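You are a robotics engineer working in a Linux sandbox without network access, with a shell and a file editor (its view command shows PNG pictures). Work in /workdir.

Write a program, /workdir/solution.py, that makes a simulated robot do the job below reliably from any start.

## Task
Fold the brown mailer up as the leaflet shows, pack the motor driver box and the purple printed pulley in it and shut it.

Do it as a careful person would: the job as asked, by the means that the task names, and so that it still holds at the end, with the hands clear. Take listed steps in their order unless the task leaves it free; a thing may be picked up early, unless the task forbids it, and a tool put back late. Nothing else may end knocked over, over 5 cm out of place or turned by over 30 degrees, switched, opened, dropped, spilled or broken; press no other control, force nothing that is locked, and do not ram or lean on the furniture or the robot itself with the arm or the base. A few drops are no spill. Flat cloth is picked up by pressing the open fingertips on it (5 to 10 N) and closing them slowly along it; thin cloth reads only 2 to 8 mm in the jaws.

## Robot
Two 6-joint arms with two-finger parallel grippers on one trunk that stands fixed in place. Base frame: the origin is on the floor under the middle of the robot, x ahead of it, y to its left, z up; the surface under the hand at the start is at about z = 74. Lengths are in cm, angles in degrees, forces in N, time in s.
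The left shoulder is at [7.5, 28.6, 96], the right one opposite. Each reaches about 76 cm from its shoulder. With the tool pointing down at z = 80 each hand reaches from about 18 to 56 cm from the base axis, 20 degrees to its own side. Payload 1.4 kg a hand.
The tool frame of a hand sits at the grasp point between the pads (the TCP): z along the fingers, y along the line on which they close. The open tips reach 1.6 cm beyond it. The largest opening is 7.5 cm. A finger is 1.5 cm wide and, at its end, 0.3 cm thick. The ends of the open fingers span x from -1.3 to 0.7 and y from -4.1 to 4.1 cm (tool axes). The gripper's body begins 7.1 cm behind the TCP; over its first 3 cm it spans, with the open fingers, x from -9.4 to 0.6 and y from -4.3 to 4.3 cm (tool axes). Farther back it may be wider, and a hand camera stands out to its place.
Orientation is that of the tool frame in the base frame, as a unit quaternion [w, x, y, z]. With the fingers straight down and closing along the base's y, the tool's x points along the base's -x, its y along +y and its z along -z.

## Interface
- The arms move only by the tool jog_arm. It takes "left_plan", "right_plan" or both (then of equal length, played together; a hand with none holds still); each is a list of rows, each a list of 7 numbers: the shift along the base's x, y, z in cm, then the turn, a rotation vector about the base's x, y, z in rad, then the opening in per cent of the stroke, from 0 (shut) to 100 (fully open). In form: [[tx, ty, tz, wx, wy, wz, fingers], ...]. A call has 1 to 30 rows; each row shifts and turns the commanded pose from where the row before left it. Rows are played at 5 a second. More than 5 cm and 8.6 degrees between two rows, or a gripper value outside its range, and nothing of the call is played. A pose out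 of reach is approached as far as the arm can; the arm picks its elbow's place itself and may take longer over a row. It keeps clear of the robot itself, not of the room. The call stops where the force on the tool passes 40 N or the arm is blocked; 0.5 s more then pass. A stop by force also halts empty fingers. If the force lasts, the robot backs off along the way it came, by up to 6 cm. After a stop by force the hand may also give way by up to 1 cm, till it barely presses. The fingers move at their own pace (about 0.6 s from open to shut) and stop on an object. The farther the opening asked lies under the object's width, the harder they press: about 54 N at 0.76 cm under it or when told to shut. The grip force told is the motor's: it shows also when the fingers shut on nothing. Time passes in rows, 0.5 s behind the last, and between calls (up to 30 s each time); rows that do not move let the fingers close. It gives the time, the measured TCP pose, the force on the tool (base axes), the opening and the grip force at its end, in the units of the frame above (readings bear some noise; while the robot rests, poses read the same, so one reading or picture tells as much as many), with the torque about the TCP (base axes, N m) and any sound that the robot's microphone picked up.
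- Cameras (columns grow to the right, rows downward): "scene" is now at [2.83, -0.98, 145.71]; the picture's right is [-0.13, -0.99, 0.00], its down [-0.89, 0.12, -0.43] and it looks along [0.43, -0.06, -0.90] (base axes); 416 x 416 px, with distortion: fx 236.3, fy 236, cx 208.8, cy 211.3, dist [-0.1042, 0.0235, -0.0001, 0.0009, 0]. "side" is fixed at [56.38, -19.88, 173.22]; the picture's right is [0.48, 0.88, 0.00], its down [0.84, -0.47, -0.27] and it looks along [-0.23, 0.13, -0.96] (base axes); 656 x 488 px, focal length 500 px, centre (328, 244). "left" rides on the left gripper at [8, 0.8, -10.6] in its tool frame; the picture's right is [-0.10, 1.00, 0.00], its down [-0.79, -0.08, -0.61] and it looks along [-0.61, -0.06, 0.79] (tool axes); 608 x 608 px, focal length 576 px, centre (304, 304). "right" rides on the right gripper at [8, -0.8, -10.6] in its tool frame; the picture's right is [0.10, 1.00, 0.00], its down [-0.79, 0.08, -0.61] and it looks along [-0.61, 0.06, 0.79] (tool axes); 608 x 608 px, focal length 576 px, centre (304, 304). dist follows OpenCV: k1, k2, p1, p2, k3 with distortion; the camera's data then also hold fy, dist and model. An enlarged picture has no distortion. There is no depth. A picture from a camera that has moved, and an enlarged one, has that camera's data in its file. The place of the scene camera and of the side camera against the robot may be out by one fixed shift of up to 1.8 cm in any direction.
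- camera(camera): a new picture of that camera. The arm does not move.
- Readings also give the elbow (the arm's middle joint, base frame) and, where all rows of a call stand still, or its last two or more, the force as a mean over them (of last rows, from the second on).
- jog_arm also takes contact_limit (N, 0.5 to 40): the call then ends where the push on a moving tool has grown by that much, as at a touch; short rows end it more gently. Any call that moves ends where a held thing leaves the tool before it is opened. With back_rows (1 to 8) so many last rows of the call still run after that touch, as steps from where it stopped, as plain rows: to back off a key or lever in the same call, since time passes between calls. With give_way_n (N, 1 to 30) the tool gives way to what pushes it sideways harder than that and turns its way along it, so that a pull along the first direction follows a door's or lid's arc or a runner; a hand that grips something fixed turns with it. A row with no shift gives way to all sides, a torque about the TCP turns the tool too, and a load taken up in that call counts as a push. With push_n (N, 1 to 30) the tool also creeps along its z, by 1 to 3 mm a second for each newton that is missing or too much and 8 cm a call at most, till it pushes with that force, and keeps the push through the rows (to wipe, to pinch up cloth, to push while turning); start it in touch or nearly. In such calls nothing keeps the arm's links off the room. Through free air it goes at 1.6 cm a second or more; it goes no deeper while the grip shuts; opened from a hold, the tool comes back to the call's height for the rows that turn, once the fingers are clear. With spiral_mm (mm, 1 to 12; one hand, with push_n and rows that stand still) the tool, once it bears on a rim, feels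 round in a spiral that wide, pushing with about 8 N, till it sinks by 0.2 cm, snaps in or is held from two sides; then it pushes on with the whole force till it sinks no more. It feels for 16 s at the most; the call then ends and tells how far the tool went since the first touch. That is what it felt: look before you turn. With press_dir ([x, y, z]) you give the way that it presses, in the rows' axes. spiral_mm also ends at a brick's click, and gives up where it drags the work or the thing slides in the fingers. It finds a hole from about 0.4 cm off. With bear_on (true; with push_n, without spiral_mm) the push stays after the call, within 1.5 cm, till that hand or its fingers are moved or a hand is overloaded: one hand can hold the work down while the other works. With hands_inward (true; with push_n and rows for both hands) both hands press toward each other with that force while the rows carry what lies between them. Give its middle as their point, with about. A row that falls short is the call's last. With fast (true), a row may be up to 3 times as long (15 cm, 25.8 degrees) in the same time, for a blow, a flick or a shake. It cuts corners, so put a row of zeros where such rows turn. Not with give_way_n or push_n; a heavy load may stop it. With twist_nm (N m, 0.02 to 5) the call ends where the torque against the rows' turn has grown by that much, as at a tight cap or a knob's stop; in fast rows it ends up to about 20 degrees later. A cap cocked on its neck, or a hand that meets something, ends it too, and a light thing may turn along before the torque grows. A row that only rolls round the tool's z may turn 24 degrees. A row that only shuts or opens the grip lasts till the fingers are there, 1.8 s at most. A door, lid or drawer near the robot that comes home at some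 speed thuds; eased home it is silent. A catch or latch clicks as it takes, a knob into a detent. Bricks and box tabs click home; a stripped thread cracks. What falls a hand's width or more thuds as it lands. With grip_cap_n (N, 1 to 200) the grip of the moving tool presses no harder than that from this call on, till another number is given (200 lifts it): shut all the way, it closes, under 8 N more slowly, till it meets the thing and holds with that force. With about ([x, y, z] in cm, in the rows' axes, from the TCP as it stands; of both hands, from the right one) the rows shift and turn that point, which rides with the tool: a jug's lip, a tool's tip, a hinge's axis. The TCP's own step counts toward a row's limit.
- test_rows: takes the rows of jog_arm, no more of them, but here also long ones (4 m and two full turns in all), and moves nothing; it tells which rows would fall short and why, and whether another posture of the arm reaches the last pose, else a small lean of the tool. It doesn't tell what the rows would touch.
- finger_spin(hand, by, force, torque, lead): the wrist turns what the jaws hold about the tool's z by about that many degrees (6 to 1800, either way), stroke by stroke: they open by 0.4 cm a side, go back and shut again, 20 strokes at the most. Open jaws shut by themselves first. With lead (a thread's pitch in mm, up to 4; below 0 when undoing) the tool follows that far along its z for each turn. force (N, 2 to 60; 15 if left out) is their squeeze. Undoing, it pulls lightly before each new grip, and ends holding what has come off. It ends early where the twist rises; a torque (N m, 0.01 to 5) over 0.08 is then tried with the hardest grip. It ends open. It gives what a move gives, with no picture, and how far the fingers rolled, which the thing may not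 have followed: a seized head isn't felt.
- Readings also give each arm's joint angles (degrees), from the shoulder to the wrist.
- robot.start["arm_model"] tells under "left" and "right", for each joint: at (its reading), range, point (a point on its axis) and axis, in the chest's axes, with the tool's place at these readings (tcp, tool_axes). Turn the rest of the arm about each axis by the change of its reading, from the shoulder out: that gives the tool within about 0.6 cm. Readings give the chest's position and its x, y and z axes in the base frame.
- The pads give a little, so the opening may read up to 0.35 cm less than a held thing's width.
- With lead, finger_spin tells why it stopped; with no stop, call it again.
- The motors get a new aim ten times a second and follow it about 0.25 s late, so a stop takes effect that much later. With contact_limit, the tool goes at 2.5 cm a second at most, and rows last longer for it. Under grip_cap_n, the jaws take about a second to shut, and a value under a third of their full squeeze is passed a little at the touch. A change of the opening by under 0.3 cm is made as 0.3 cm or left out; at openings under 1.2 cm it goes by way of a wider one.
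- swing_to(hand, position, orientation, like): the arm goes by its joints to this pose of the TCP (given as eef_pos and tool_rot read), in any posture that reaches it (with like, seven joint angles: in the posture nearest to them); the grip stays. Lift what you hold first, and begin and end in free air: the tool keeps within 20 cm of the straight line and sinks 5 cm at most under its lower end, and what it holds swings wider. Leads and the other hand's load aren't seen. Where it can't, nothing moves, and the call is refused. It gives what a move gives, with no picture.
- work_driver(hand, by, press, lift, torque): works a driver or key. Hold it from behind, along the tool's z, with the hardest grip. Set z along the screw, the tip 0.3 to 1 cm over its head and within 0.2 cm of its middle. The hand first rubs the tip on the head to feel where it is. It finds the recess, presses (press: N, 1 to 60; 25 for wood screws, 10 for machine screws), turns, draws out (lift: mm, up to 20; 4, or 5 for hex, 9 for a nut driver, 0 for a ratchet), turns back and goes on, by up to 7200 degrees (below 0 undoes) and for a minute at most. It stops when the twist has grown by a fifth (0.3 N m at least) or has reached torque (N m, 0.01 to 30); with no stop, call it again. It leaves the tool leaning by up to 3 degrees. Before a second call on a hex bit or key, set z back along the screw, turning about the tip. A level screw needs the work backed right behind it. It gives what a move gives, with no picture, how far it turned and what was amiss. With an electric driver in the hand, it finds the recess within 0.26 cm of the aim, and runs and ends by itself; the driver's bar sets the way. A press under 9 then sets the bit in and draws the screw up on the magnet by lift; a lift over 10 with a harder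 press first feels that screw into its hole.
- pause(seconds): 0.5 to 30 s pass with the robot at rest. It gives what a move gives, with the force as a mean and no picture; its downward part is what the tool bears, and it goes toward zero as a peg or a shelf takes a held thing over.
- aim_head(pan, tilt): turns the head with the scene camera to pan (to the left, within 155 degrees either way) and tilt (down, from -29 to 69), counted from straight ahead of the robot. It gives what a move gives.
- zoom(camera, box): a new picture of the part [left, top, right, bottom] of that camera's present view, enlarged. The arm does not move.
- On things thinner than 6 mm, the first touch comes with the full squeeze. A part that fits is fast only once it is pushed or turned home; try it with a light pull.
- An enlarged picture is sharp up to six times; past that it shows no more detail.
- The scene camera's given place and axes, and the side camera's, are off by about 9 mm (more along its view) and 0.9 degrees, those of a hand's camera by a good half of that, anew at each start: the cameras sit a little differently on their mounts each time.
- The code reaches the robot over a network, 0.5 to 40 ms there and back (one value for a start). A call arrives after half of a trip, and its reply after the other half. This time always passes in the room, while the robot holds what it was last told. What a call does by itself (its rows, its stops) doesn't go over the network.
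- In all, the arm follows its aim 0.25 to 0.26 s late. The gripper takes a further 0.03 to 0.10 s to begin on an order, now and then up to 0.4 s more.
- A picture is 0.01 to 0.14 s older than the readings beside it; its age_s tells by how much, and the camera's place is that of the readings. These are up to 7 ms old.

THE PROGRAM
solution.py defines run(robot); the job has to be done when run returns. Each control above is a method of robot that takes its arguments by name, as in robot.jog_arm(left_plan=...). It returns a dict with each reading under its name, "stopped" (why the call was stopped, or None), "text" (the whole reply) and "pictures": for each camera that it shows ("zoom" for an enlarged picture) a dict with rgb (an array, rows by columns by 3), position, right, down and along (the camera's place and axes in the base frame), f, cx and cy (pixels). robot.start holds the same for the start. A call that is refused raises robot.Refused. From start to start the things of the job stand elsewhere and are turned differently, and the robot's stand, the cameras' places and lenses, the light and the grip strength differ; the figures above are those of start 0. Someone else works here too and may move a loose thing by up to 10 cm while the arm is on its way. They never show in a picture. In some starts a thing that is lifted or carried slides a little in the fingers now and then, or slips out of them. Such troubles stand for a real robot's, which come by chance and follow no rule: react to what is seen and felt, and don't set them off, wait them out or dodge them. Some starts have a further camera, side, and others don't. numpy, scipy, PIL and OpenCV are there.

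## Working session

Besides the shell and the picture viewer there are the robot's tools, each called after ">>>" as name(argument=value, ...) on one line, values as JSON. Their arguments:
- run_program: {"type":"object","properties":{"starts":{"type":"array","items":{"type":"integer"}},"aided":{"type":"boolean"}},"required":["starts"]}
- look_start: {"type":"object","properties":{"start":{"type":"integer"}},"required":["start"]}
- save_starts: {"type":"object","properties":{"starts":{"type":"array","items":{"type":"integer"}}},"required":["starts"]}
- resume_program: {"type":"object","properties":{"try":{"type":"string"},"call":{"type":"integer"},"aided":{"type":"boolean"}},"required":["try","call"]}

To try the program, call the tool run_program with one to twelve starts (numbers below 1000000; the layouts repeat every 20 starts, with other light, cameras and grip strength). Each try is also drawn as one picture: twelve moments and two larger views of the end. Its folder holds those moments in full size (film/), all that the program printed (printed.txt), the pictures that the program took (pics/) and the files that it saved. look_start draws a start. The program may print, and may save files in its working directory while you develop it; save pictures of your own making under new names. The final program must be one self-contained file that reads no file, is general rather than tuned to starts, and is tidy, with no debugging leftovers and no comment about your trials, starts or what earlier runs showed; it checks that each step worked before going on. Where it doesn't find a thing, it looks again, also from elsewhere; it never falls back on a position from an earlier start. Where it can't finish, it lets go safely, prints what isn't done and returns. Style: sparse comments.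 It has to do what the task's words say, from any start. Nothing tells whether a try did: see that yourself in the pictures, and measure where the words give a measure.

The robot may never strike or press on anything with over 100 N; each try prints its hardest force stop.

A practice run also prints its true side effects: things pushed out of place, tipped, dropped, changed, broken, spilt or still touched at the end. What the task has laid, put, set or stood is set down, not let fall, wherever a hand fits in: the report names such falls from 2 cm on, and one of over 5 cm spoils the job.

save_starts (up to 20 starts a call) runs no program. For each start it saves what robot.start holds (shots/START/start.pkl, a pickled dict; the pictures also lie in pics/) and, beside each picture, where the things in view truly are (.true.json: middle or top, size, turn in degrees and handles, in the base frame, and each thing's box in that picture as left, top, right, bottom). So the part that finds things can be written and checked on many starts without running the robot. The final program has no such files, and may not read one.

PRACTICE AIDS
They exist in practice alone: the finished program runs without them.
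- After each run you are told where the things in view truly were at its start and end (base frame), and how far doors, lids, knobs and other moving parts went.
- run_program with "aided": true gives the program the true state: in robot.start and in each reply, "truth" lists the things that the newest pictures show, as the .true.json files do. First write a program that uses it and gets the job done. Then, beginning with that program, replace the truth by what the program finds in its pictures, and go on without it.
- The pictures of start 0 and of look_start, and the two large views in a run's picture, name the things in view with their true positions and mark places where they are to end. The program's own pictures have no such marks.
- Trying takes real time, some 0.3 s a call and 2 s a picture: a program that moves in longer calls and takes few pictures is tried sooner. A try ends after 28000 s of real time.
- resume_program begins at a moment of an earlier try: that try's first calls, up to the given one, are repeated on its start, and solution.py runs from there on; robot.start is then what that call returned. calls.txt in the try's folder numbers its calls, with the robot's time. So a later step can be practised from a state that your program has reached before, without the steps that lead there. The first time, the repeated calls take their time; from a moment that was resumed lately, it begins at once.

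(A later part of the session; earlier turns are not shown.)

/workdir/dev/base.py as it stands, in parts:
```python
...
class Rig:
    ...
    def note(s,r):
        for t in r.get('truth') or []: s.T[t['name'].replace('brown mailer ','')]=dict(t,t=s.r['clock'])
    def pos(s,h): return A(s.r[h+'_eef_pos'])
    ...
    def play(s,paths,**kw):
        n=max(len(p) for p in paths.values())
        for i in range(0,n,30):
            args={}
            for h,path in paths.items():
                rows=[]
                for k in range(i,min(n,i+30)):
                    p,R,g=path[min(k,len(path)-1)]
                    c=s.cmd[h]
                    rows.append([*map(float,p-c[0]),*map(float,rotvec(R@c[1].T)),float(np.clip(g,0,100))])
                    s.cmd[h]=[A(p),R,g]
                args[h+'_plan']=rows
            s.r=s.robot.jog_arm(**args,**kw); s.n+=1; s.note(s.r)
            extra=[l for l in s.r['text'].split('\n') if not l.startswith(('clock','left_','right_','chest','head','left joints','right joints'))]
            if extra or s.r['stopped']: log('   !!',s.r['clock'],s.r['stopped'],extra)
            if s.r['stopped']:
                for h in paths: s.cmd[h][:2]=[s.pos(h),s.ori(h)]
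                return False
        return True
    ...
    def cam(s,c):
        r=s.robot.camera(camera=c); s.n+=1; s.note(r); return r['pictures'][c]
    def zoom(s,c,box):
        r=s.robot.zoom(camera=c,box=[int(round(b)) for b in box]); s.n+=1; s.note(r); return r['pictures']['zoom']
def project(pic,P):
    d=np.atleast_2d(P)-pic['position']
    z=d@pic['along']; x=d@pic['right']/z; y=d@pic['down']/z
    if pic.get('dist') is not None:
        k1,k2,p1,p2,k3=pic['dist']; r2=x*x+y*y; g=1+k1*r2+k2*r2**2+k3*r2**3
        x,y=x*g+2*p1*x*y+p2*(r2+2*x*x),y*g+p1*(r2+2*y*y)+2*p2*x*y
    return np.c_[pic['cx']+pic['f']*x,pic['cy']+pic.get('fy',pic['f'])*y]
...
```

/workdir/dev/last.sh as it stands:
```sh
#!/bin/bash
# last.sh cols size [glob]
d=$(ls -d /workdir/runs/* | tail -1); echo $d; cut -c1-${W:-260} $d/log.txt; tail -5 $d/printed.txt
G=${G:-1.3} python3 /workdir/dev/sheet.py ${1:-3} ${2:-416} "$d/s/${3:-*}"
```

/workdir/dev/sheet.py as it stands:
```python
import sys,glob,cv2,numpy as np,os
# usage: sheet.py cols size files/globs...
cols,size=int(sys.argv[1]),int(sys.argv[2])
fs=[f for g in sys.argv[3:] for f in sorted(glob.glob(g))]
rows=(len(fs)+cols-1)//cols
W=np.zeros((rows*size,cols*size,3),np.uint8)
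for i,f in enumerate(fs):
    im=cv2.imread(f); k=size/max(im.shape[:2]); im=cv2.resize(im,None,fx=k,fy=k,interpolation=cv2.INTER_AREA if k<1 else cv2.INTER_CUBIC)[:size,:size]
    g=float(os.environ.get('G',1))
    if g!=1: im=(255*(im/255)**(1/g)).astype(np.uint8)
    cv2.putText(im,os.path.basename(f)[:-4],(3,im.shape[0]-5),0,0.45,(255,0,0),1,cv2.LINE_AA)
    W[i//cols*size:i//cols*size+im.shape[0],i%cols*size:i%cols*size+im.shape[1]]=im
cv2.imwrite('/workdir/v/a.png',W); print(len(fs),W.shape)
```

View /workdir/v/all_scene.png

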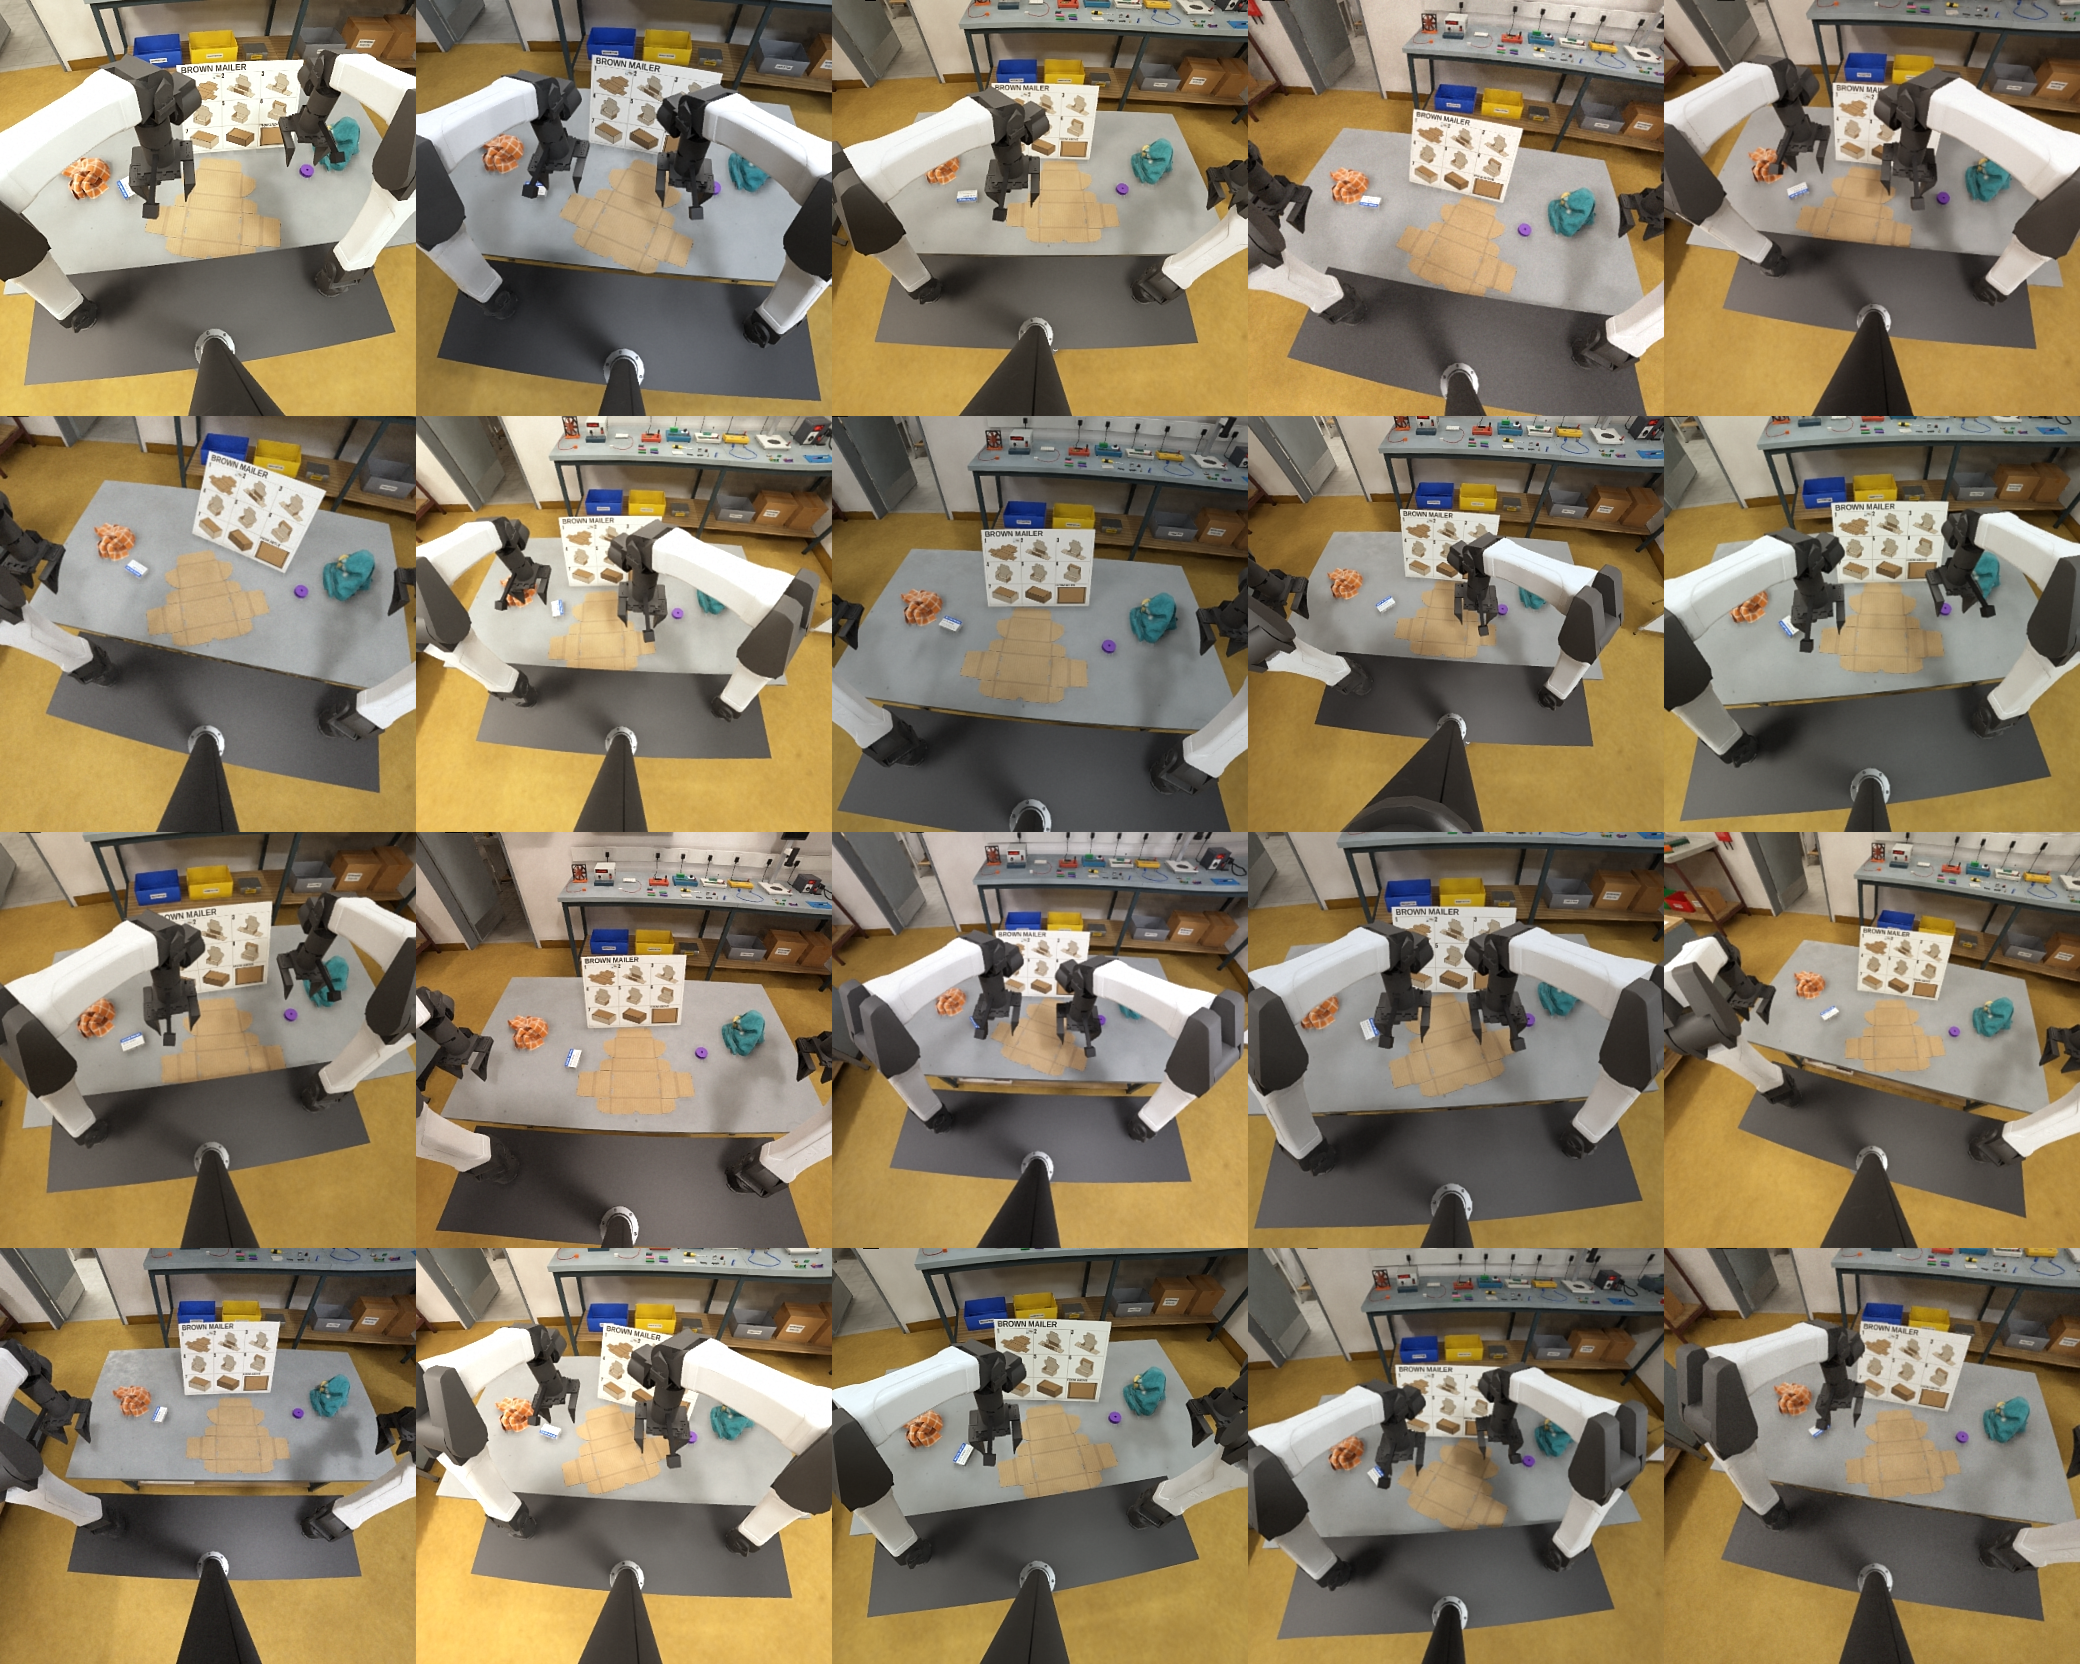

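```bash
mkdir -p /workdir/src /workdir/dev/ck; cd /workdir; cat > src/core.py <<'E'
from collections import namedtuple

import cv2
import numpy as np
from scipy.optimize import least_squares
from scipy.spatial.transform import Rotation

LEFT, RIGHT = 1, -1
NAME = {LEFT: "left", RIGHT: "right"}
X, Y, Z = np.eye(3)
MIRROR = np.diag([1.0, -1.0, 1.0])
OPEN = 7.5
TABLE = 74.0

Pose = namedtuple("Pose", "p R gap")


class Failed(Exception):
    pass


def vec(*a):
    return np.array(a, float)


def rot(axis, degrees):
    return Rotation.from_rotvec(axis * np.radians(degrees)).as_matrix()


def turn_between(a, b):
    return Rotation.from_matrix(b @ a.T).as_rotvec()


def cos(degrees):
    return np.cos(np.radians(degrees))


def sin(degrees):
    return np.sin(np.radians(degrees))


def tool(heading=0, tilt=0, pitch=0):
    """Fingers down, their slanted side toward `heading`; the wrist leans to the +y finger (tilt) and to the camera (pitch)."""
    return rot(Z, heading) @ rot(X, -tilt) @ rot(Y, -pitch) @ np.diag([-1.0, 1.0, -1.0])


def blend(a, b, t):
    R = Rotation.from_rotvec(turn_between(a.R, b.R) * t).as_matrix() @ a.R
    return Pose(a.p + (b.p - a.p) * t, R, a.gap + (b.gap - a.gap) * t)


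def shifted(pose, by):
    return pose._replace(p=pose.p + by)


def joint_room(side, pose):
    """Degrees left to the nearest joint limit at this pose; negative where it is out of reach."""
    p, R = (MIRROR @ pose.p, MIRROR @ pose.R @ MIRROR) if side == LEFT else pose[:2]
    w = p - R @ vec(4.42, 0, 16.63) - vec(6, -30, 96)
    q1 = np.degrees(np.arctan2(w[1], w[0]))
    R1 = rot(Z, q1)
    z = R1.T @ R[:, 2]
    b = np.degrees(np.arctan2(z[0], z[2])) % 360
    q5 = 90 - np.degrees(np.arcsin(z[1]))
    w = R1.T @ w - vec(2 + 7.4 * sin(b), 0, 7.4 * cos(b))
    upper, fore = 26.4, np.hypot(24.5, 6)
    c = (w @ w - upper ** 2 - fore ** 2) / (2 * upper * fore)
    if abs(c) > 1:
        return -100 * (abs(c) - 1)
    e = np.arccos(c)
    q2 = np.degrees(np.arctan2(w[0], w[2]) - np.arctan2(fore * np.sin(e), upper + fore * np.cos(e)))
    q3 = np.degrees(e + np.arctan2(6, 24.5))
    M = (R1 @ rot(Y, b) @ rot(X, q5 - 90)).T @ R
    q = vec(q1, q2, q3, b - q2 - q3, q5, np.degrees(np.arctan2(M[1, 0], M[0, 0])))
    return min((q - vec(-148, -88, 14, -88, 2, -118)).min(), (vec(173, 118, 175, 88, 178, 118) - q).min())


class Place:
    """A frame on the table: u ahead, v to the left. Poses are written for the left hand and mirrored for the right."""

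    def __init__(self, x, y, yaw):
        self.origin, self.yaw, self.R = vec(x, y, TABLE), yaw, rot(Z, yaw)

    def point(self, u, v, z=0.0):
        return self.origin + self.R @ vec(u, v, z)

    def local(self, p):
        return self.R.T @ (p - self.origin)

    def pose(self, side, at, R, gap=0.0, ref=(0, 0, 1.6)):
        p = vec(*at) - R @ vec(*ref)
        if side == RIGHT:
            p, R = MIRROR @ p, MIRROR @ R @ MIRROR
        return Pose(self.origin + self.R @ p, self.R @ R, gap)


class Arms:
    def __init__(self, robot):
        self.robot, self.now = robot, robot.start
        self.aim = {side: self.read(side) for side in NAME}

    def read(self, side):
        w, x, y, z = self.now[NAME[side] + "_tool_rot"]
        R = Rotation.from_quat([x, y, z, w]).as_matrix()
        return Pose(vec(*self.now[NAME[side] + "_eef_pos"]), R, self.now[NAME[side] + "_width"])

    def lag(self, side):
        return self.read(side).p - self.aim[side].p

    def rebase(self, side):
        self.aim[side] = self.read(side)._replace(gap=self.aim[side].gap)

    def move(self, goals, step=4.0, turn=8.0, rest=0, **options):
        """Takes each hand through its poses; False if the arm stopped or fell short."""
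        goals = {side: [g] if isinstance(g, Pose) else list(g) for side, g in goals.items()}
        paths = {side: [self.aim[side]] for side in goals}
        for k in range(max(map(len, goals.values()))):
            legs = {side: (paths[side][-1], g[min(k, len(g) - 1)]) for side, g in goals.items()}
            need = max(max(np.linalg.norm(b.p - a.p) / step, np.degrees(np.linalg.norm(turn_between(a.R, b.R))) / turn)
                       for a, b in legs.values())
            n = max(1, int(np.ceil(need - 1e-6)))
            for side, (a, b) in legs.items():
                paths[side] += [blend(a, b, i / n) for i in range(1, n + 1)]
        for path in paths.values():
            path += [path[-1]] * rest
        for i in range(0, len(next(iter(paths.values()))) - 1, 30):
            if not self.play({side: path[i:i + 31] for side, path in paths.items()}, options):
                return False
        return True

    def play(self, paths, options):
        plans = {NAME[side] + "_plan": [[*map(float, b.p - a.p), *map(float, turn_between(a.R, b.R)),
                                         float(np.clip(100 * b.gap / OPEN, 0, 100))] for a, b in zip(path, path[1:])]
                 for side, path in paths.items()}
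        self.now = self.robot.jog_arm(**plans, **options)
        done = not self.now["stopped"] and "out of reach" not in self.now["text"]
        for side, path in paths.items():
            self.aim[side] = path[-1]
            if not done:
                self.rebase(side)
        return done
E
cat > dev/harness.py <<'E'
import os, sys, glob, pickle, time, traceback
sys.path[:0]=['/workdir/src']
from core import *
np.set_printoptions(precision=2, suppress=True, linewidth=220)
LOG=[None]
def log(*a):
    if LOG[0] is None: LOG[0]=open('log.txt','a')
    print(*a,file=LOG[0],flush=True)
class Spy:
    """wraps the robot: counts calls, keeps truth, logs odd replies"""
    def __init__(s,robot): s.robot=robot; s.start=robot.start; s.Refused=robot.Refused; s.n=0; s.T={}; s.last=robot.start; s.pic0=robot.start.get('pictures'); s.note(robot.start)
    def note(s,r):
        for t in r.get('truth') or []: s.T[t['name'].replace('brown mailer ','')]=dict(t,t=s.n)
    def __getattr__(s,name):
        f=getattr(s.robot,name)
        def call(**kw):
            r=f(**kw); s.n+=1; s.note(r)
            if name not in('zoom','camera','test_rows'):
                s.last=r
                extra=[l for l in r['text'].split('\n') if l and not l.startswith(('clock','left_','right_','chest','head','left joints','right joints'))]
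                if extra or r['stopped']: log('   !!',s.n,r['clock'],r['stopped'],str(extra)[:230])
            return r
        return call
SPY=[None]
def short(n): return ''.join(w[0].upper() if w in('left','right') else w[:2] for w in n.split() if w!='wall')
def truth(tag=''):
    s=SPY[0]; t=s.T.get('brown mailer')
    if t: log(f"{s.n:3d} {tag:10s} M{t['centre']} {t['yaw']+90:.0f} t{t['tilt']} "+' '.join(f"{short(n)}={t['now']:.0f}{'' if t['t']==s.n else '?'}" for n,t in sorted(s.T.items()) if 'now' in t and abs(t['now'])>=1.5))
def true_place():
    t=SPY[0].T['brown mailer']; return Place(t['centre'][0],t['centre'][1],t['yaw']+90)
def state(arms,side,box=None,ref=(0,0,1.6)):
    r=arms.read(side); p=r.p+r.R@vec(ref[0],ref[1]*side,ref[2]); R=box.R.T if box else np.eye(3)
    log(f"      {NAME[side][0]} tip{box.local(p) if box else p} e{R@arms.lag(side)} r{np.degrees(turn_between(arms.aim[side].R,r.R)).round(0)} F{(R@vec(*arms.now[NAME[side]+'_force'])).round(0)} w{r.gap} room{joint_room(side,r):.0f}")
def project(pic,P):
    d=np.atleast_2d(P)-pic['position']
    z=d@pic['along']; x=d@pic['right']/z; y=d@pic['down']/z
    if pic.get('dist') is not None:
        k1,k2,p1,p2,k3=pic['dist']; r2=x*x+y*y; g=1+k1*r2+k2*r2**2+k3*r2**3
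        x,y=x*g+2*p1*x*y+p2*(r2+2*x*x),y*g+p1*(r2+2*y*y)+2*p2*x*y
    return np.c_[pic['cx']+pic['f']*x,pic['cy']+pic.get('fy',pic['f'])*y]
def save(name,pic):
    os.makedirs('s',exist_ok=True); cv2.imwrite(f's/{SPY[0].n:03d}_{name}.png',np.ascontiguousarray(pic['rgb'][:,:,::-1]))
def snap(name,P,half=18,cams=('scene',)):
    s=SPY[0]
    for cam in cams:
        if cam in('left','right'): save(name+cam[0],s.camera(camera=cam)['pictures'][cam]); continue
        pic=s.pic0[cam]; c=project(pic,P)[0]; r=half*pic['f']/((P-pic['position'])@pic['along'])
        H,W=pic['rgb'].shape[:2]
        save(name+cam[1],s.zoom(camera=cam,box=[int(b) for b in(max(0,c[0]-r),max(0,c[1]-r),min(W,c[0]+r),min(H,c[1]+r))])['pictures']['zoom'])
def key(r): return '_'.join(f'{x:.1f}' for x in [r['clock'],*r['left_eef_pos'],*r['right_eef_pos']])
def drive(robot,Job,stages,until=None):
    spy=SPY[0]=Spy(robot); done=[]
    job=Job(spy)
    if robot.start['clock']>1:
        f='/workdir/dev/ck/'+key(robot.start)+'.pkl'
        if not os.path.exists(f):
            r=robot.start; d=lambda g:np.abs(np.array(list(map(float,os.path.basename(g)[:-4].split('_'))))-np.array(list(map(float,key(r).split('_'))))).max()
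            f=min(glob.glob('/workdir/dev/ck/*.pkl'),key=d); log('nearest checkpoint',d(f))
        D=pickle.load(open(f,'rb')); done=D['done']; spy.n=D['n']; spy.pic0=D['pic0']; spy.T={**D['T'],**spy.T}
        for t in spy.T.values():
            if t['t']==0: t['t']=spy.n
        job.arms.aim=D['aim']
        for k,v in D['job'].items():
            if k=='eyes': vars(job.eyes).update(v)
            else: setattr(job,k,v)
        log('resumed after',done[-1],spy.n)
    for st in stages:
        name=st if isinstance(st,str) else st[0]+str(st[1])
        if name in done: continue
        t0=time.time()
        try:
            getattr(job,st)() if isinstance(st,str) else getattr(job,st[0])(*st[1:])
        except Exception:
            log(traceback.format_exc()[-900:]); truth('error'); return
        done=done+[name]
        job.arms.now=spy.pause(seconds=0.5)
        truth('='+name)
        J={k:v for k,v in vars(job).items() if k not in('robot','arms','eyes')}
        if hasattr(job,'eyes'): J['eyes']={k:v for k,v in vars(job.eyes).items() if k not in('robot','arms')}
        pickle.dump(dict(done=done,n=spy.n,aim=job.arms.aim,job=J,pic0=spy.pic0,T=spy.T),open('/workdir/dev/ck/'+key(spy.last)+'.pkl','wb'))
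        log(f'CK {name} call {spy.n} clock {spy.last["clock"]:.0f} real {time.time()-t0:.0f}')
        if name==until: break
E
cat > dev/exp.py <<'E'
from harness import *
def pad(gap,sign=1): return (0.6,sign*(gap/2+0.1),1.6)
class Job:
    def __init__(s,robot):
        s.robot=robot; s.arms=Arms(robot); s.box=None
    def look(s): s.box=true_place()
    def travel(s,goals,z=None):
        """up, over, down"""
        a=s.arms; paths={}
        for side,g in goals.items():
            h=max(z or 0,TABLE+12,g.p[2]); c=a.aim[side]
            paths[side]=[c._replace(p=vec(*c.p[:2],max(c.p[2],h))),g._replace(p=vec(*g.p[:2],h)),g]
        return a.move(paths,step=4.5)
    def hold_pose(s,side,u,w,z,heading=-90,gap=OPEN,pitch=35): return s.box.pose(side,(u,w,z),tool(heading,0,pitch),gap,(0.6,0,1.6))
    def touch(s,side,pose):
        """presses on the table at pose, returns how far above the nominal height it was felt"""
        s.arms.move({side:shifted(pose,-0.9*Z)},step=1.0)
        return s.arms.read(side).p[2]-pose.p[2]
    def lift_lid(s):
        s.look(); a=s.arms; b=s.box; side=RIGHT; gap=5
        P=lambda al,w,tilt,dz=0: b.pose(side,(5.39+12.3*cos(al),w,12.3*sin(al)+dz),tool(10 if tilt<50 else 5,tilt,20),gap,pad(gap))
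        s.travel({-side:s.hold_pose(-side,0.7,2,2),side:P(0,14.2,15,2)})
        a.move({-side:s.hold_pose(-side,0.7,2,-1.9)},step=1.5)
        z0=s.touch(side,P(0,14.2,15)); log('z0',z0); state(a,side,b,pad(gap))
        a.move({side:[P(0,14.2,15,z0-.3),P(0,11.3,15,z0-.3)]},step=0.8); state(a,side,b,pad(gap)); truth('push')
        a.move({side:[P(al,11.3,15,z0) for al in(5,10,15,20)]},step=1.2); state(a,side,b,pad(gap)); truth('lift'); snap('lift',b.point(10,-5),cams=('right',))
        a.move({side:[P(25,11.3,35,z0),P(30,11.0,55,z0)]},step=1.5); state(a,side,b,pad(gap)); truth('roll'); snap('roll',b.point(10,-5),cams=('right',))
        a.move({side:[P(30,9.5,60,z0)]},step=1.0); state(a,side,b,pad(gap)); truth('in'); snap('in',b.point(10,-5),cams=('scene','right'))
STAGES=['lift_lid']
E
cat > solution.py <<'E'
import sys; sys.path.insert(0,'/workdir/dev')
import harness, exp
def run(robot): harness.drive(robot,exp.Job,exp.STAGES)
E
```

```text
(no output)
```

>>> run_program(starts=[7], aided=true)

```text
start 7: the program ran to its end; ended at 13 s after 12 calls; force stops 0; side effects: post box is still touched; picture: runs/018_start7/film.png
truly, at the start (base frame, cm): brown mailer middle [36.4, 7.1, 74.1], turned -90.0 degrees; motor driver box middle [51.8, 38.2, 74.9], turned -108.0 degrees; brown mailer inside top [36.8, 7.1, 74.3], turned -90.0 degrees; purple printed pulley middle [47.6, -22.8, 74.8], turned -163.0 degrees; teal t-shirt middle [61.9, -42.0, 77.5], its own corners (two of the hem, then the upper outer ends) [[53.8, -41.6, 74.2], [61.4, -39.7, 74.1], [63.5, -51.9, 74.1], [55.8, -34.7, 74.3]], the middle of its top edge [71.1, -47.3, 74.2], 17% lying open; napkin middle [59.6, 53.8, 76.2], its own corners [[49.9, 55.8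, 75.0], [54.1, 45.5, 74.1], [56.6, 46.9, 74.1], [70.3, 63.3, 74.1]], 23% lying open; brown mailer left inner wall middle [36.4, 25.9, 74.1], turned to 0.0 degrees (shut 90.0, open 0.0); brown mailer left wall top middle [36.4, 22.7, 74.1], turned to 0.0 degrees (shut 90.0, open 0.0); brown mailer right inner wall middle [36.4, -11.7, 74.1], turned to 0.0 degrees (shut 90.0, open 0.0); brown mailer left outer wall middle [36.4, 19.4, 74.1], turned to -0.0 degrees (shut 90.0, open 0.0); brown mailer right wall top middle [36.4, -8.5, 74.1], turned to 0.0 degrees (shut 90.0, open 0.0); brown mailer left front ear middle [28.2, 18.5, 74.1], turned to -0.0 degrees (shut 90.0, open 0.0)
truly, at the end (base frame, cm): brown mailer middle [36.6, 6.7, 74.1], turned -90.0 degrees; motor driver box middle [51.8, 38.2, 74.9], turned -108.0 degrees; brown mailer inside top [37.0, 6.7, 74.3], turned -90.0 degrees; purple printed pulley middle [47.6, -22.8, 74.8], turned -163.0 degrees; brown mailer back wall middle [44.9, 6.7, 74.1], turned to 0.0 degrees (shut 90.0, open 0.0); brown mailer right lid wing middle [53.2, -3.6, 74.2], turned to 1.2 degrees (shut 90.0, open 0.0); brown mailer left outer wall middle [36.5, 19.0, 74.2], turned to 0.0 degrees (shut 90.0, open 0.0); brown mailer front wall middle [28.3, 6.7, 74.2], turned to 0.0 degrees (shut 90.0, open 0.0); brown mailer left back ear middle [44.8, 18.1, 74.2], turned to 0.0 degrees (shut 90.0, open 0.0); brown mailer right back ear middle [44.8, -4.6, 74.2], turned to 0.0 degrees (shut 90.0, open 0.0); brown mailer left front ear middle [28.3, 18.0, 74.2], turned to 0.0 degrees (shut 90.0, open 0.0); brown mailer left wall top middle [36.5, 22.3, 74.2], turned to -0.0 degrees (shut 90.0, open 0.0); brown mailer lid middle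 [53.1, 6.7, 74.1], turned to -0.0 degrees (shut 90.0, open 0.0); brown mailer tuck flap middle [60.9, 6.8, 74.1], turned to 0.0 degrees (shut 90.0, open 0.0); brown mailer right outer wall middle [36.6, -5.6, 74.2], turned to 0.0 degrees (shut 90.0, open 0.0); brown mailer left inner wall middle [36.5, 25.5, 74.2], turned to -0.0 degrees (shut 90.0, open 0.0)
truly, parts that move: brown mailer left inner wall turns from 90 (shut) to 0 (open) degrees: 0 at the start, 0 to 0 on the way, -0 at the end; brown mailer left wall top turns from 90 (shut) to 0 (open) degrees: 0 at the start, 0 to 0 on the way, -0 at the end; brown mailer right inner wall turns from 90 (shut) to 0 (open) degrees: 0 at the start, 0 to 0 on the way, 0 at the end; brown mailer left outer wall turns from 90 (shut) to 0 (open) degrees: -0 at the start, -0 to -0 on the way, 0 at the end; brown mailer right wall top turns from 90 (shut) to 0 (open) degrees: 0 at the start, 0 to 0 on the way, 0 at the end; brown mailer left front ear turns from 90 (shut) to 0 (open) degrees: -0 at the start, -0 to -0 on the way, 0 at the end; brown mailer right lid wing turns from 90 (shut) to 0 (open) degrees: 0 at the start, 0 to 1.2 on the way, 1.2 at the end; brown mailer back wall turns from 90 (shut) to 0 (open) degrees: -0 at the start, -0 to -0 on the way, 0 at the end
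```

```bash
cd /workdir; dev/last.sh 4 400
```

```text
/workdir/runs/018_start7
z0 0.32657343509924885
      r tip[ 17.95 -14.     0.32] e[0.24 0.2  1.23] r[ 0. -0.  0.] F[-1.  0.  6.] w4.99 room54
      r tip[ 17.87 -12.89   0.38] e[ 0.21 -1.5   0.27] r[-2.  0. -1.] F[-5. -4. -1.] w5.02 room49
  4 push       M[36.6, 6.7, 74.1] 0 t0 
      r tip[ 17.13 -11.53   4.35] e[ 0.17 -0.19 -0.22] r[-1. -0. -0.] F[ 4.  1. -0.] w4.99 room49
  5 lift       M[36.6, 6.7, 74.1] 0 t0 
      r tip[ 16.07 -10.88   6.42] e[ 0.01  0.13 -0.06] r[-0. -0. -0.] F[3. 0. 1.] w4.99 room52
  7 roll       M[36.6, 6.7, 74.1] 0 t0 
      r tip[16.26 -9.61  6.9 ] e[ 0.19 -0.09  0.43] r[-0. -1.  0.] F[ 2. -1.  1.] w4.99 room49
  9 in         M[36.6, 6.7, 74.1] 0 t0 
 12 =lift_lid  M[36.6, 6.7, 74.1] 0 t0 
CK lift_lid call 12 clock 13 real 20
4 (400, 1600, 3)
```

View /workdir/v/a.png

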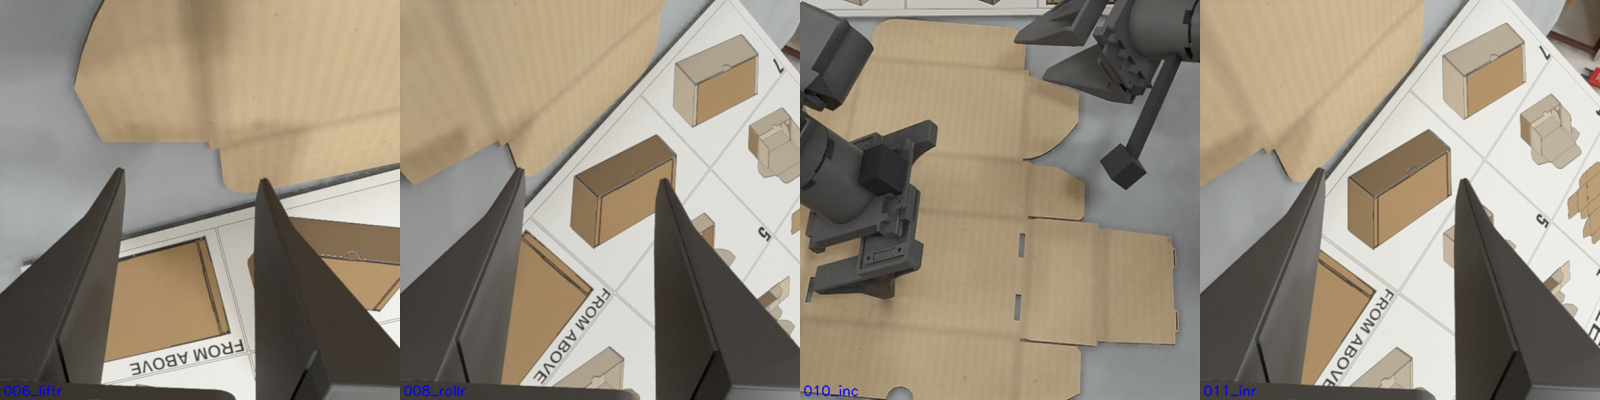

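```bash
cd /workdir; for r in 008 009 010 011; do echo "== $r"; cat runs/${r}_start7/solution.py | tail -n +3 | cut -c1-230; cut -c1-170 runs/${r}_start7/log.txt 2>/dev/null| head -24; done
```

```text
== 008
def run(robot):
    g=Rig(robot); m=true_mailer(g)
    L=tool(-90,(0,35)); R=tool(90,(0,-25)); tl=lowtip(L); tr=lowtip(R,0.3 if R[0,1]>0 else -0.3)
    g.go(left=m.pose((0,14,14),L,100),right=m.pose((-12.5,-12,14),R,0))
    g.go(left=m.pose((0,5,3),L,100,tl),right=m.pose((-12.5,-4,3),R,0,tr))
    g.go(left=m.pose((0,5,-1.5),L,100,tl),right=m.pose((-12.5,-4,-.5),R,0,tr),step=1); log(g.st('left'),'|',g.st('right'))
    z0=m.loc(g.pos('right')+g.ori('right')@tr)[2]; log('z0',z0)
    tipshot(g,'right','down')
    for u in (-12.5,-11.5,-10.5,-9.5):
        g.go(right=m.pose((u,-4,z0-0.3),R,0,tr),step=0.5); log(u,brief(g,'right'),angles(g)); tipshot(g,'right',f'u{u}')
    for a in (5,10,20,30,45,60,75,90,105,120,135):
        r=4.4 
        g.go(right=m.pose((-5.4-r*np.cos(np.radians(a)),-4,z0+r*np.sin(np.radians(a))),R,0,tr),step=0.3); log(a,brief(g,'right'),angles(g))
        if a in(5,10,20,45,90,135): tipshot(g,'right',f'a{a}')
    g.go(right=m.pose((-8,-6,9),R),step=0.5); log(angles(g))
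    for i in range(3):
        g.go(right=m.pose((-10,-12,12),R),rest=10); log(g.r['clock'],angles(g))
    snap(g,'end',m)
l p[36.69 12.29 75.71] e[ 0.29 -0.2   1.53] r[-1.  -0.2  0.2] F[-3.3  3.1 13.3] w7.5 q[ 21.  30. 126.  10.  57. -65.] | r p[23.7   3.12 76.12] e[0.1  0.11 0.9 ] r[ 0.2  0
z0 0.39527595099806945
-12.5 r e[0.08 0.12 0.35] F[-0.7 -1.3  1.9] M[36.4, 7.0, 74.1] -90.0 tilt0 
-11.5 r e[-0.68  0.03  0.27] F[-4.6 -4.5  3.9] M[36.4, 7.0, 74.1] -90.0 tilt0 
-10.5 r e[-1.47 -0.04  0.3 ] F[-3.4 -2.5  3.4] M[36.4, 7.0, 74.1] -90.0 tilt0 
-9.5 r e[-2.02 -0.06  0.28] F[-5.5 -1.6  3.7] M[36.4, 7.0, 74.1] -90.0 tilt0 
5 r e[-1.53 -0.17 -0.34] F[-2.   0.3  0.7] M[36.5, 7.0, 74.1] -90.0 tilt0 
10 r e[-1.24 -0.38 -0.58] F[-1.6  0.2 -0.4] M[36.7, 6.9, 74.1] -89.0 tilt0 
20 r e[-0.29  0.01 -0.26] F[ 0.9  2.2 -2.9] M[36.7, 6.9, 74.1] -89.0 tilt0 
30 r e[-0.28  0.03 -0.35] F[-0.9  0.5 -3.3] M[36.7, 6.9, 74.1] -89.0 tilt0 
45 r e[-0.26 -0.03 -0.38] F[-0.3  1.3 -1. ] M[36.7, 6.9, 74.1] -89.0 tilt0 
60 r e[-0.14 -0.09 -0.38] F[-1.8  0.2 -0.9] M[36.7, 6.9, 74.1] -89.0 tilt0 
75 r e[-0.   -0.01  0.01] F[-1.3 -0.4  0.2] M[36.7, 6.9, 74.1] -89.0 tilt0 
90 r e[0.01 0.11 0.16] F[-4.1 -4.6  1.3] M[36.7, 6.9, 74.1] -89.0 tilt0 
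105 r e[0.03 0.06 0.16] F[-5.7 -3.3  1.3] M[36.7, 6.9, 74.1] -89.0 tilt0 
120 r e[ 0.04 -0.    0.15] F[-2.8 -1.8  0.6] M[36.7, 6.9, 74.1] -89.0 tilt0 
135 r e[0.16 0.02 0.19] F[-4.9 -4.1  1.1] M[36.7, 6.9, 74.1] -89.0 tilt0 
M[36.7, 6.9, 74.1] -89.0 tilt0 
31.2 M[36.7, 6.9, 74.1] -89.0 tilt0 
33.9 M[36.7, 6.9, 74.1] -89.0 tilt0 
36.6 M[36.7, 6.9, 74.1] -89.0 tilt0 
== 009
def run(robot):
    g=Rig(robot); m=true_mailer(g)
    L=tool(-90,(0,35)); tl=lowtip(L)
    g.go(left=m.pose((0,14,14),L,100),right=m.pose((-10,-12,14),tool(90,(0,-10)),100))
    g.go(left=m.pose((0,5,3),L,100,tl))
    g.go(left=m.pose((0,5,-2),L,100,tl),step=1); log(g.st('left'))
    for back,side in ((15,0),(30,0),(45,0),(60,0),(30,20)):
        m=true_mailer(g)
        R=rot(X,side)@rot(Y,-back)@tool(90); tr=A(0.3 if side else 0,-4.05 if R[0,1]>0 else 4.05,1.6)
        log('==',back,side,margin('right',*m.pose((-12,-5,0),R,100,tr)[:2]))
        g.go(right=m.pose((-12,-5,5),R,100,tr))
        g.go(right=m.pose((-12,-5,-.5),R,100,tr),step=1); log(g.st('right'))
        z0=m.loc(g.pos('right')+g.ori('right')@tr)[2]; log('z0',z0)
        for u in (-12,-9.3):
            g.go(right=m.pose((u,-5,z0-0.2),R,100,tr),step=0.5); log(u,brief(g,'right'),angles(g))
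        for a in (5,10,15,20):
            r=3.9 
            g.go(right=m.pose((-5.4-r*np.cos(np.radians(a)),-5,z0+5.9*np.sin(np.radians(a))),R,100,tr),step=0.3); log(a,brief(g,'right'),angles(g))
            if a in(5,20): save(f'{g.n:03d}_{back}_{a}',g.zoom('right',[350,130,600,380]))
        g.go(right=m.pose((-13,-5,2),R,100,tr)); log(angles(g))
l p[36.63 12.15 75.66] e[ 0.23 -0.34  1.98] r[-1.5 -0.   0.3] F[-2.5  4.8 15.2] w7.5 q[ 21.  30. 126.   9.  56. -65.]
== 15 0 56.59972798247547
r p[28.49  2.16 81.2 ] e[0.49 0.26 5.11] r[ 0.5 -4.2 -1.6] F[-9.9 -8.4 20.9] w7.48 q[ 65.  36.  98.  37. 107. -25.]
z0 4.356672675292145
-12 r e[0.4  0.23 0.86] F[-2.1 -4.4  3.3] M[36.6, 6.9, 74.1] -90.0 tilt0 
-9.3 r e[-1.12  0.02  1.33] F[-7.4 -6.   5.1] M[36.7, 6.9, 74.1] -89.0 tilt0 
5 r e[-0.35 -0.11  0.78] F[-2.7 -1.5 -0.3] M[36.7, 6.9, 74.1] -89.0 tilt0 
10 r e[-0.21 -0.07  0.4 ] F[-0.7  0.4 -0.2] M[36.7, 6.9, 74.1] -89.0 tilt0 
15 r e[-0.2  -0.09  0.06] F[-0.8 -0.8 -0.4] M[36.7, 6.9, 74.1] -89.0 tilt0 
20 r e[-0.11 -0.01 -0.06] F[-1.4 -1.9 -1.5] M[36.7, 6.9, 74.1] -89.0 tilt0 
M[36.7, 6.9, 74.1] -89.0 tilt0 
== 30 0 60.17317995971098
r p[27.91  1.96 79.64] e[0.41 0.22 2.73] r[ 1.1 -4.2 -1.9] F[-7.7 -8.  11.7] w7.5 q[ 71.  36. 108.  22. 122. -22.]
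z0 2.041022357959207
-12 r e[0.3  0.17 0.71] F[-1.5 -1.4  2.6] M[36.7, 6.9, 74.1] -89.0 tilt0 
-9.3 r e[-1.52 -0.36  1.23] F[-10.5  -2.8   6.3] M[37.2, 7.0, 74.1] -88.0 tilt0 
5 r e[-1.62 -0.39  0.62] F[-10.4  -6.5   5.1] M[37.2, 7.0, 74.1] -88.0 tilt0 
10 r e[-1.66 -0.39  0.19] F[-9.  -4.   2.3] M[37.2, 7.0, 74.1] -88.0 tilt0 
15 r e[-1.14 -0.4   0.04] F[-4.3 -1.2  1.9] M[37.3, 7.0, 74.1] -88.0 tilt0 
20 r e[-0.72 -0.45 -0.18] F[-2.4 -2.4 -1.2] M[37.3, 7.0, 74.1] -88.0 tilt0 
M[37.3, 7.0, 74.1] -88.0 tilt0 
== 45 0 45.34919398060737
   !! 32.1 None ["right hand out of reach, approached as far as the arm can: row 5 (row 5: the arm would meet the robot's body; short by 0.6 cm and 0.0 degrees)"]
r p[27.2   1.76 79.25] e[-0.01  0.12  1.75] r[0.4 0.5 0. ] F[-0.6  0.   0. ] w7.5 q[ 75.  37. 115.  12. 132. -23.]
== 010
def run(robot):
    g=Rig(robot); m=true_mailer(g)
    L=tool(-90,(0,30)); tl=lowtip(L)
    g.go(left=m.pose((0,14,14),L,100),right=m.pose((0,-22,10),tool(0,(0,-10)),100))
    g.go(left=m.pose((0,5,3),L,100,tl))
    g.go(left=m.pose((0,5,-1.7),L,100,tl),step=1); log(g.st('left'))
    for back in (15,30,45,60,72):
        m=true_mailer(g)
        R=tool(0,(0,-back)); tr=A(0,-4.05,1.6)
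        log('==',back,margin('right',*m.pose((0,-22,0),R,100,tr)[:2]))
        g.go(right=m.pose((0,-22.6,3),R,100,tr))
        g.go(right=m.pose((0,-22.6,-.5),R,100,tr),step=1); log(g.st('right'))
        z0=m.loc(g.pos('right')+g.ori('right')@tr)[2]; log('z0',z0)
        for u in (-22.6,-20):
            g.go(right=m.pose((0,u,z0-0.25),R,100,tr),step=0.5); log(u,brief(g,'right'),angles(g))
        for z in (0.3,0.8,1.4,2):
            g.go(right=m.pose((0,-20,z0+z),R,100,tr),step=0.3); log(z,brief(g,'right'),angles(g))
            if z in(0.3,2): save(f'{g.n:03d}_{back}_{z}',g.zoom('right',[20,130,270,380]))
        g.go(right=m.pose((0,-24,2),R,100,tr)); log(angles(g))
l p[36.49 12.25 75.78] e[ 0.09 -0.09  1.77] r[-0.5 -0.3  0.2] F[-2.9  3.4 13.9] w7.5 q[ 23.  30. 124.  13.  62. -63.]
== 15 59.55328918920715
r p[ 36.53 -12.    76.53] e[0.13 0.   0.44] r[-0.1 -0.2 -0. ] F[-3.6 -1.6  3.9] w7.48 q[ 21.  38. 108.  28.  76.  22.]
z0 -0.05952533947139216
-22.6 r e[ 0.17 -0.05  0.29] F[ 0.5 -0.2  1.4] M[36.4, 7.1, 74.1] -90.0 tilt0 
-20 r e[-0.02 -1.1   0.11] F[-4.9 -5.4  2. ] M[36.4, 7.1, 74.1] -90.0 tilt0 
0.3 r e[ 0.   -1.11 -0.33] F[ 0.8 -1.8 -0.5] M[36.4, 7.1, 74.1] -90.0 tilt0 
0.8 r e[ 0.   -1.11 -0.66] F[ 0.7 -2.8 -1.3] M[36.4, 7.1, 74.1] -90.0 tilt0 
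1.4 r e[ 0.02 -1.12 -0.64] F[ 0.2 -0.8 -3.6] M[36.4, 7.1, 74.1] -90.0 tilt0 rouwa=3 rwato=1
2 r e[ 0.02 -1.06 -0.66] F[-0.3 -1.1 -1.8] M[36.4, 7.1, 74.1] -90.0 tilt0 rinwa=2 rouwa=4 rwato=2
M[36.4, 7.1, 74.1] -90.0 tilt0 rinwa=1 rwato=1
== 30 59.15800483679175
r p[ 36.44 -12.83  77.49] e[ 0.04 -0.04  0.58] r[-0.1 -0.3 -0.2] F[-0.6  0.   6. ] w7.48 q[ 14.  36. 115.  21.  61.  17.]
z0 0.08377481920118157
-22.6 r e[ 0.05 -0.05  0.3 ] F[-3.   1.   2.4] M[36.4, 7.1, 74.1] -90.0 tilt0 rinwa=1 rwato=1
-20 r e[-0.06 -1.15  0.17] F[-3.6 -3.3  5.3] M[36.4, 7.1, 74.1] -90.0 tilt0 rinwa=1
0.3 r e[-0.04 -1.13 -0.33] F[-0.6 -3.7  0.6] M[36.4, 7.1, 74.1] -90.0 tilt0 rinwa=1
0.8 r e[-0.05 -1.13 -0.81] F[ 0.9 -1.9 -0.1] M[36.4, 7.1, 74.1] -90.0 tilt0 rinwa=1
1.4 r e[ 0.01 -1.09 -0.86] F[-1.  -3.6 -2.7] M[36.4, 7.1, 74.1] -90.0 tilt0 rinwa=1 rouwa=2
2 r e[-0.02 -1.09 -0.83] F[ 0.7 -2.4 -0.6] M[36.4, 7.1, 74.1] -90.0 tilt0 rinwa=2 rouwa=4 rwato=2
M[36.4, 7.1, 74.1] -90.0 tilt0 rinwa=1 rwato=1
== 45 43.59554149301277
r p[ 36.42 -13.89  78.18] e[ 0.02 -0.12  0.68] r[0.2 0.1 0. ] F[-3.1 -1.5  6. ] w7.48 q[  7.  38. 116.  19.  45.  10.]
z0 0.17948928642186956
== 011
def run(robot):
    g=Rig(robot); m=true_mailer(g)
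    L=tool(-90,(0,35)); tl=lowtip(L)
    g.go(left=m.pose((0,14,14),L,100),right=m.pose((0,-22,10),tool(0,(0,-10)),100))
    g.go(left=m.pose((0,7,3),L,100,tl))
    g.go(left=m.pose((0,7,-1.7),L,100,tl),step=1); log(g.st('left'))
    R=tool(0,(0,-35)); tr=A(0,-4.05,1.6)
    g.go(right=m.pose((0,-22.6,3),R,100,tr))
    g.go(right=m.pose((0,-22.6,-.25),R,100,tr),step=1)
    g.go(right=m.pose((0,-20,-0.25),R,100,tr),step=0.5)
    arc=lambda r,a,g_=100,t=tr,R_=R:m.pose((0,-9.33-r*np.cos(np.radians(a)),r*np.sin(np.radians(a))),R_,g_,t)
    for a in (10,20,30,40,50):
        g.go(right=arc(10.7,a),step=0.5); log(a,brief(g,'right'),angles(g))
    snap(g,'a50',m)
    g.go(right=[arc(14,40),arc(15,10)],step=1); log('free',angles(g)); snap(g,'free',m)
    g.go(right=arc(15,10),rest=25); log('free',angles(g))
    R=tool(0,(0,-50))
    g.go(right=[arc(15,3,0,TIP,R),arc(8,6,0,TIP,R)],step=1); log('under',brief(g,'right'),angles(g))
    for top in (60,80,100,120,140,160):
        g.go(right=[arc(5,a,0,TIP,R) for a in range(20,top+1,10)],step=0.6); log(top,brief(g,'right'),angles(g)); snap(g,f'a{top}',m)
        g.go(right=[arc(5,a,0,TIP,R) for a in range(top,19,-10)],step=1.2); log('   free',angles(g))
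    g.go(right=arc(5,20,0,TIP,R),rest=28); log('   free',angles(g))
    robot.pause(seconds=30)
    g.go(right=arc(5,20,0,TIP,R),rest=1); log('   free',angles(g));snap(g,'end',m)
l p[36.5  14.24 75.69] e[ 0.1  -0.25  1.71] r[-0.9  0.   0.2] F[-3.5  3.3 13.6] w7.5 q[ 17.  30. 127.  12.  56. -69.]
10 r e[-0.19 -0.37 -0.5 ] F[-0.2 -0.5 -0.8] M[36.5, 7.0, 74.1] -90.0 tilt0 
20 r e[-0.1  -0.34 -0.54] F[ 2.  -0.9 -1.5] M[36.5, 7.0, 74.1] -90.0 tilt0 
30 r e[-0.1  -0.22 -0.45] F[ 0.5 -0.5 -1.7] M[36.5, 7.0, 74.1] -90.0 tilt0 
40 r e[-0.08 -0.24 -0.44] F[ 5.1  0.3 -2.4] M[36.5, 7.0, 74.1] -90.0 tilt0 
50 r e[-0.02 -0.07 -0.39] F[-1.5  0.2  0.2] M[36.5, 7.0, 74.1] -90.0 tilt0 
free M[36.5, 7.0, 74.1] -90.0 tilt0 
free M[36.5, 7.0, 74.1] -90.0 tilt0 
under r e[ 0.26 -2.94 -0.13] F[  2.6 -19.8   8.6] M[36.8, 7.9, 74.1] -89.0 tilt0 
60 r e[-0.12 -0.27 -0.68] F[ 0.2  0.  -0.7] M[37.1, 11.3, 74.1] -87.0 tilt0 
   free M[37.1, 11.3, 74.1] -87.0 tilt0 
80 r e[-0.33 -0.25 -0.36] F[ 0.8 -0.8 -0.3] M[37.1, 11.2, 74.1] -87.0 tilt0 
   free M[37.1, 11.2, 74.1] -87.0 tilt0 
100 r e[-0.1  -0.18  0.08] F[-1.7 -1.4  1.3] M[37.1, 11.2, 74.1] -87.0 tilt0 
   free M[37.1, 11.2, 74.1] -87.0 tilt0 
120 r e[-0.03 -0.25 -0.01] F[-1.9 -0.6  0.3] M[37.1, 11.2, 74.1] -87.0 tilt0 
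   free M[37.1, 11.2, 74.1] -87.0 tilt0 
140 r e[ 0.   -0.21  0.13] F[-2.1 -1.5  0.8] M[37.1, 11.1, 74.1] -87.0 tilt0 
   free M[37.1, 11.1, 74.1] -87.0 tilt0 
160 r e[-0.22 -0.31  0.1 ] F[-1.6 -1.8  1.3] M[37.1, 11.1, 74.1] -87.0 tilt0 
   free M[37.1, 11.1, 74.1] -87.0 tilt0 
   free M[37.1, 11.1, 74.1] -87.0 tilt0 
   free M[37.2, 11.0, 74.1] -87.0 tilt0 
```

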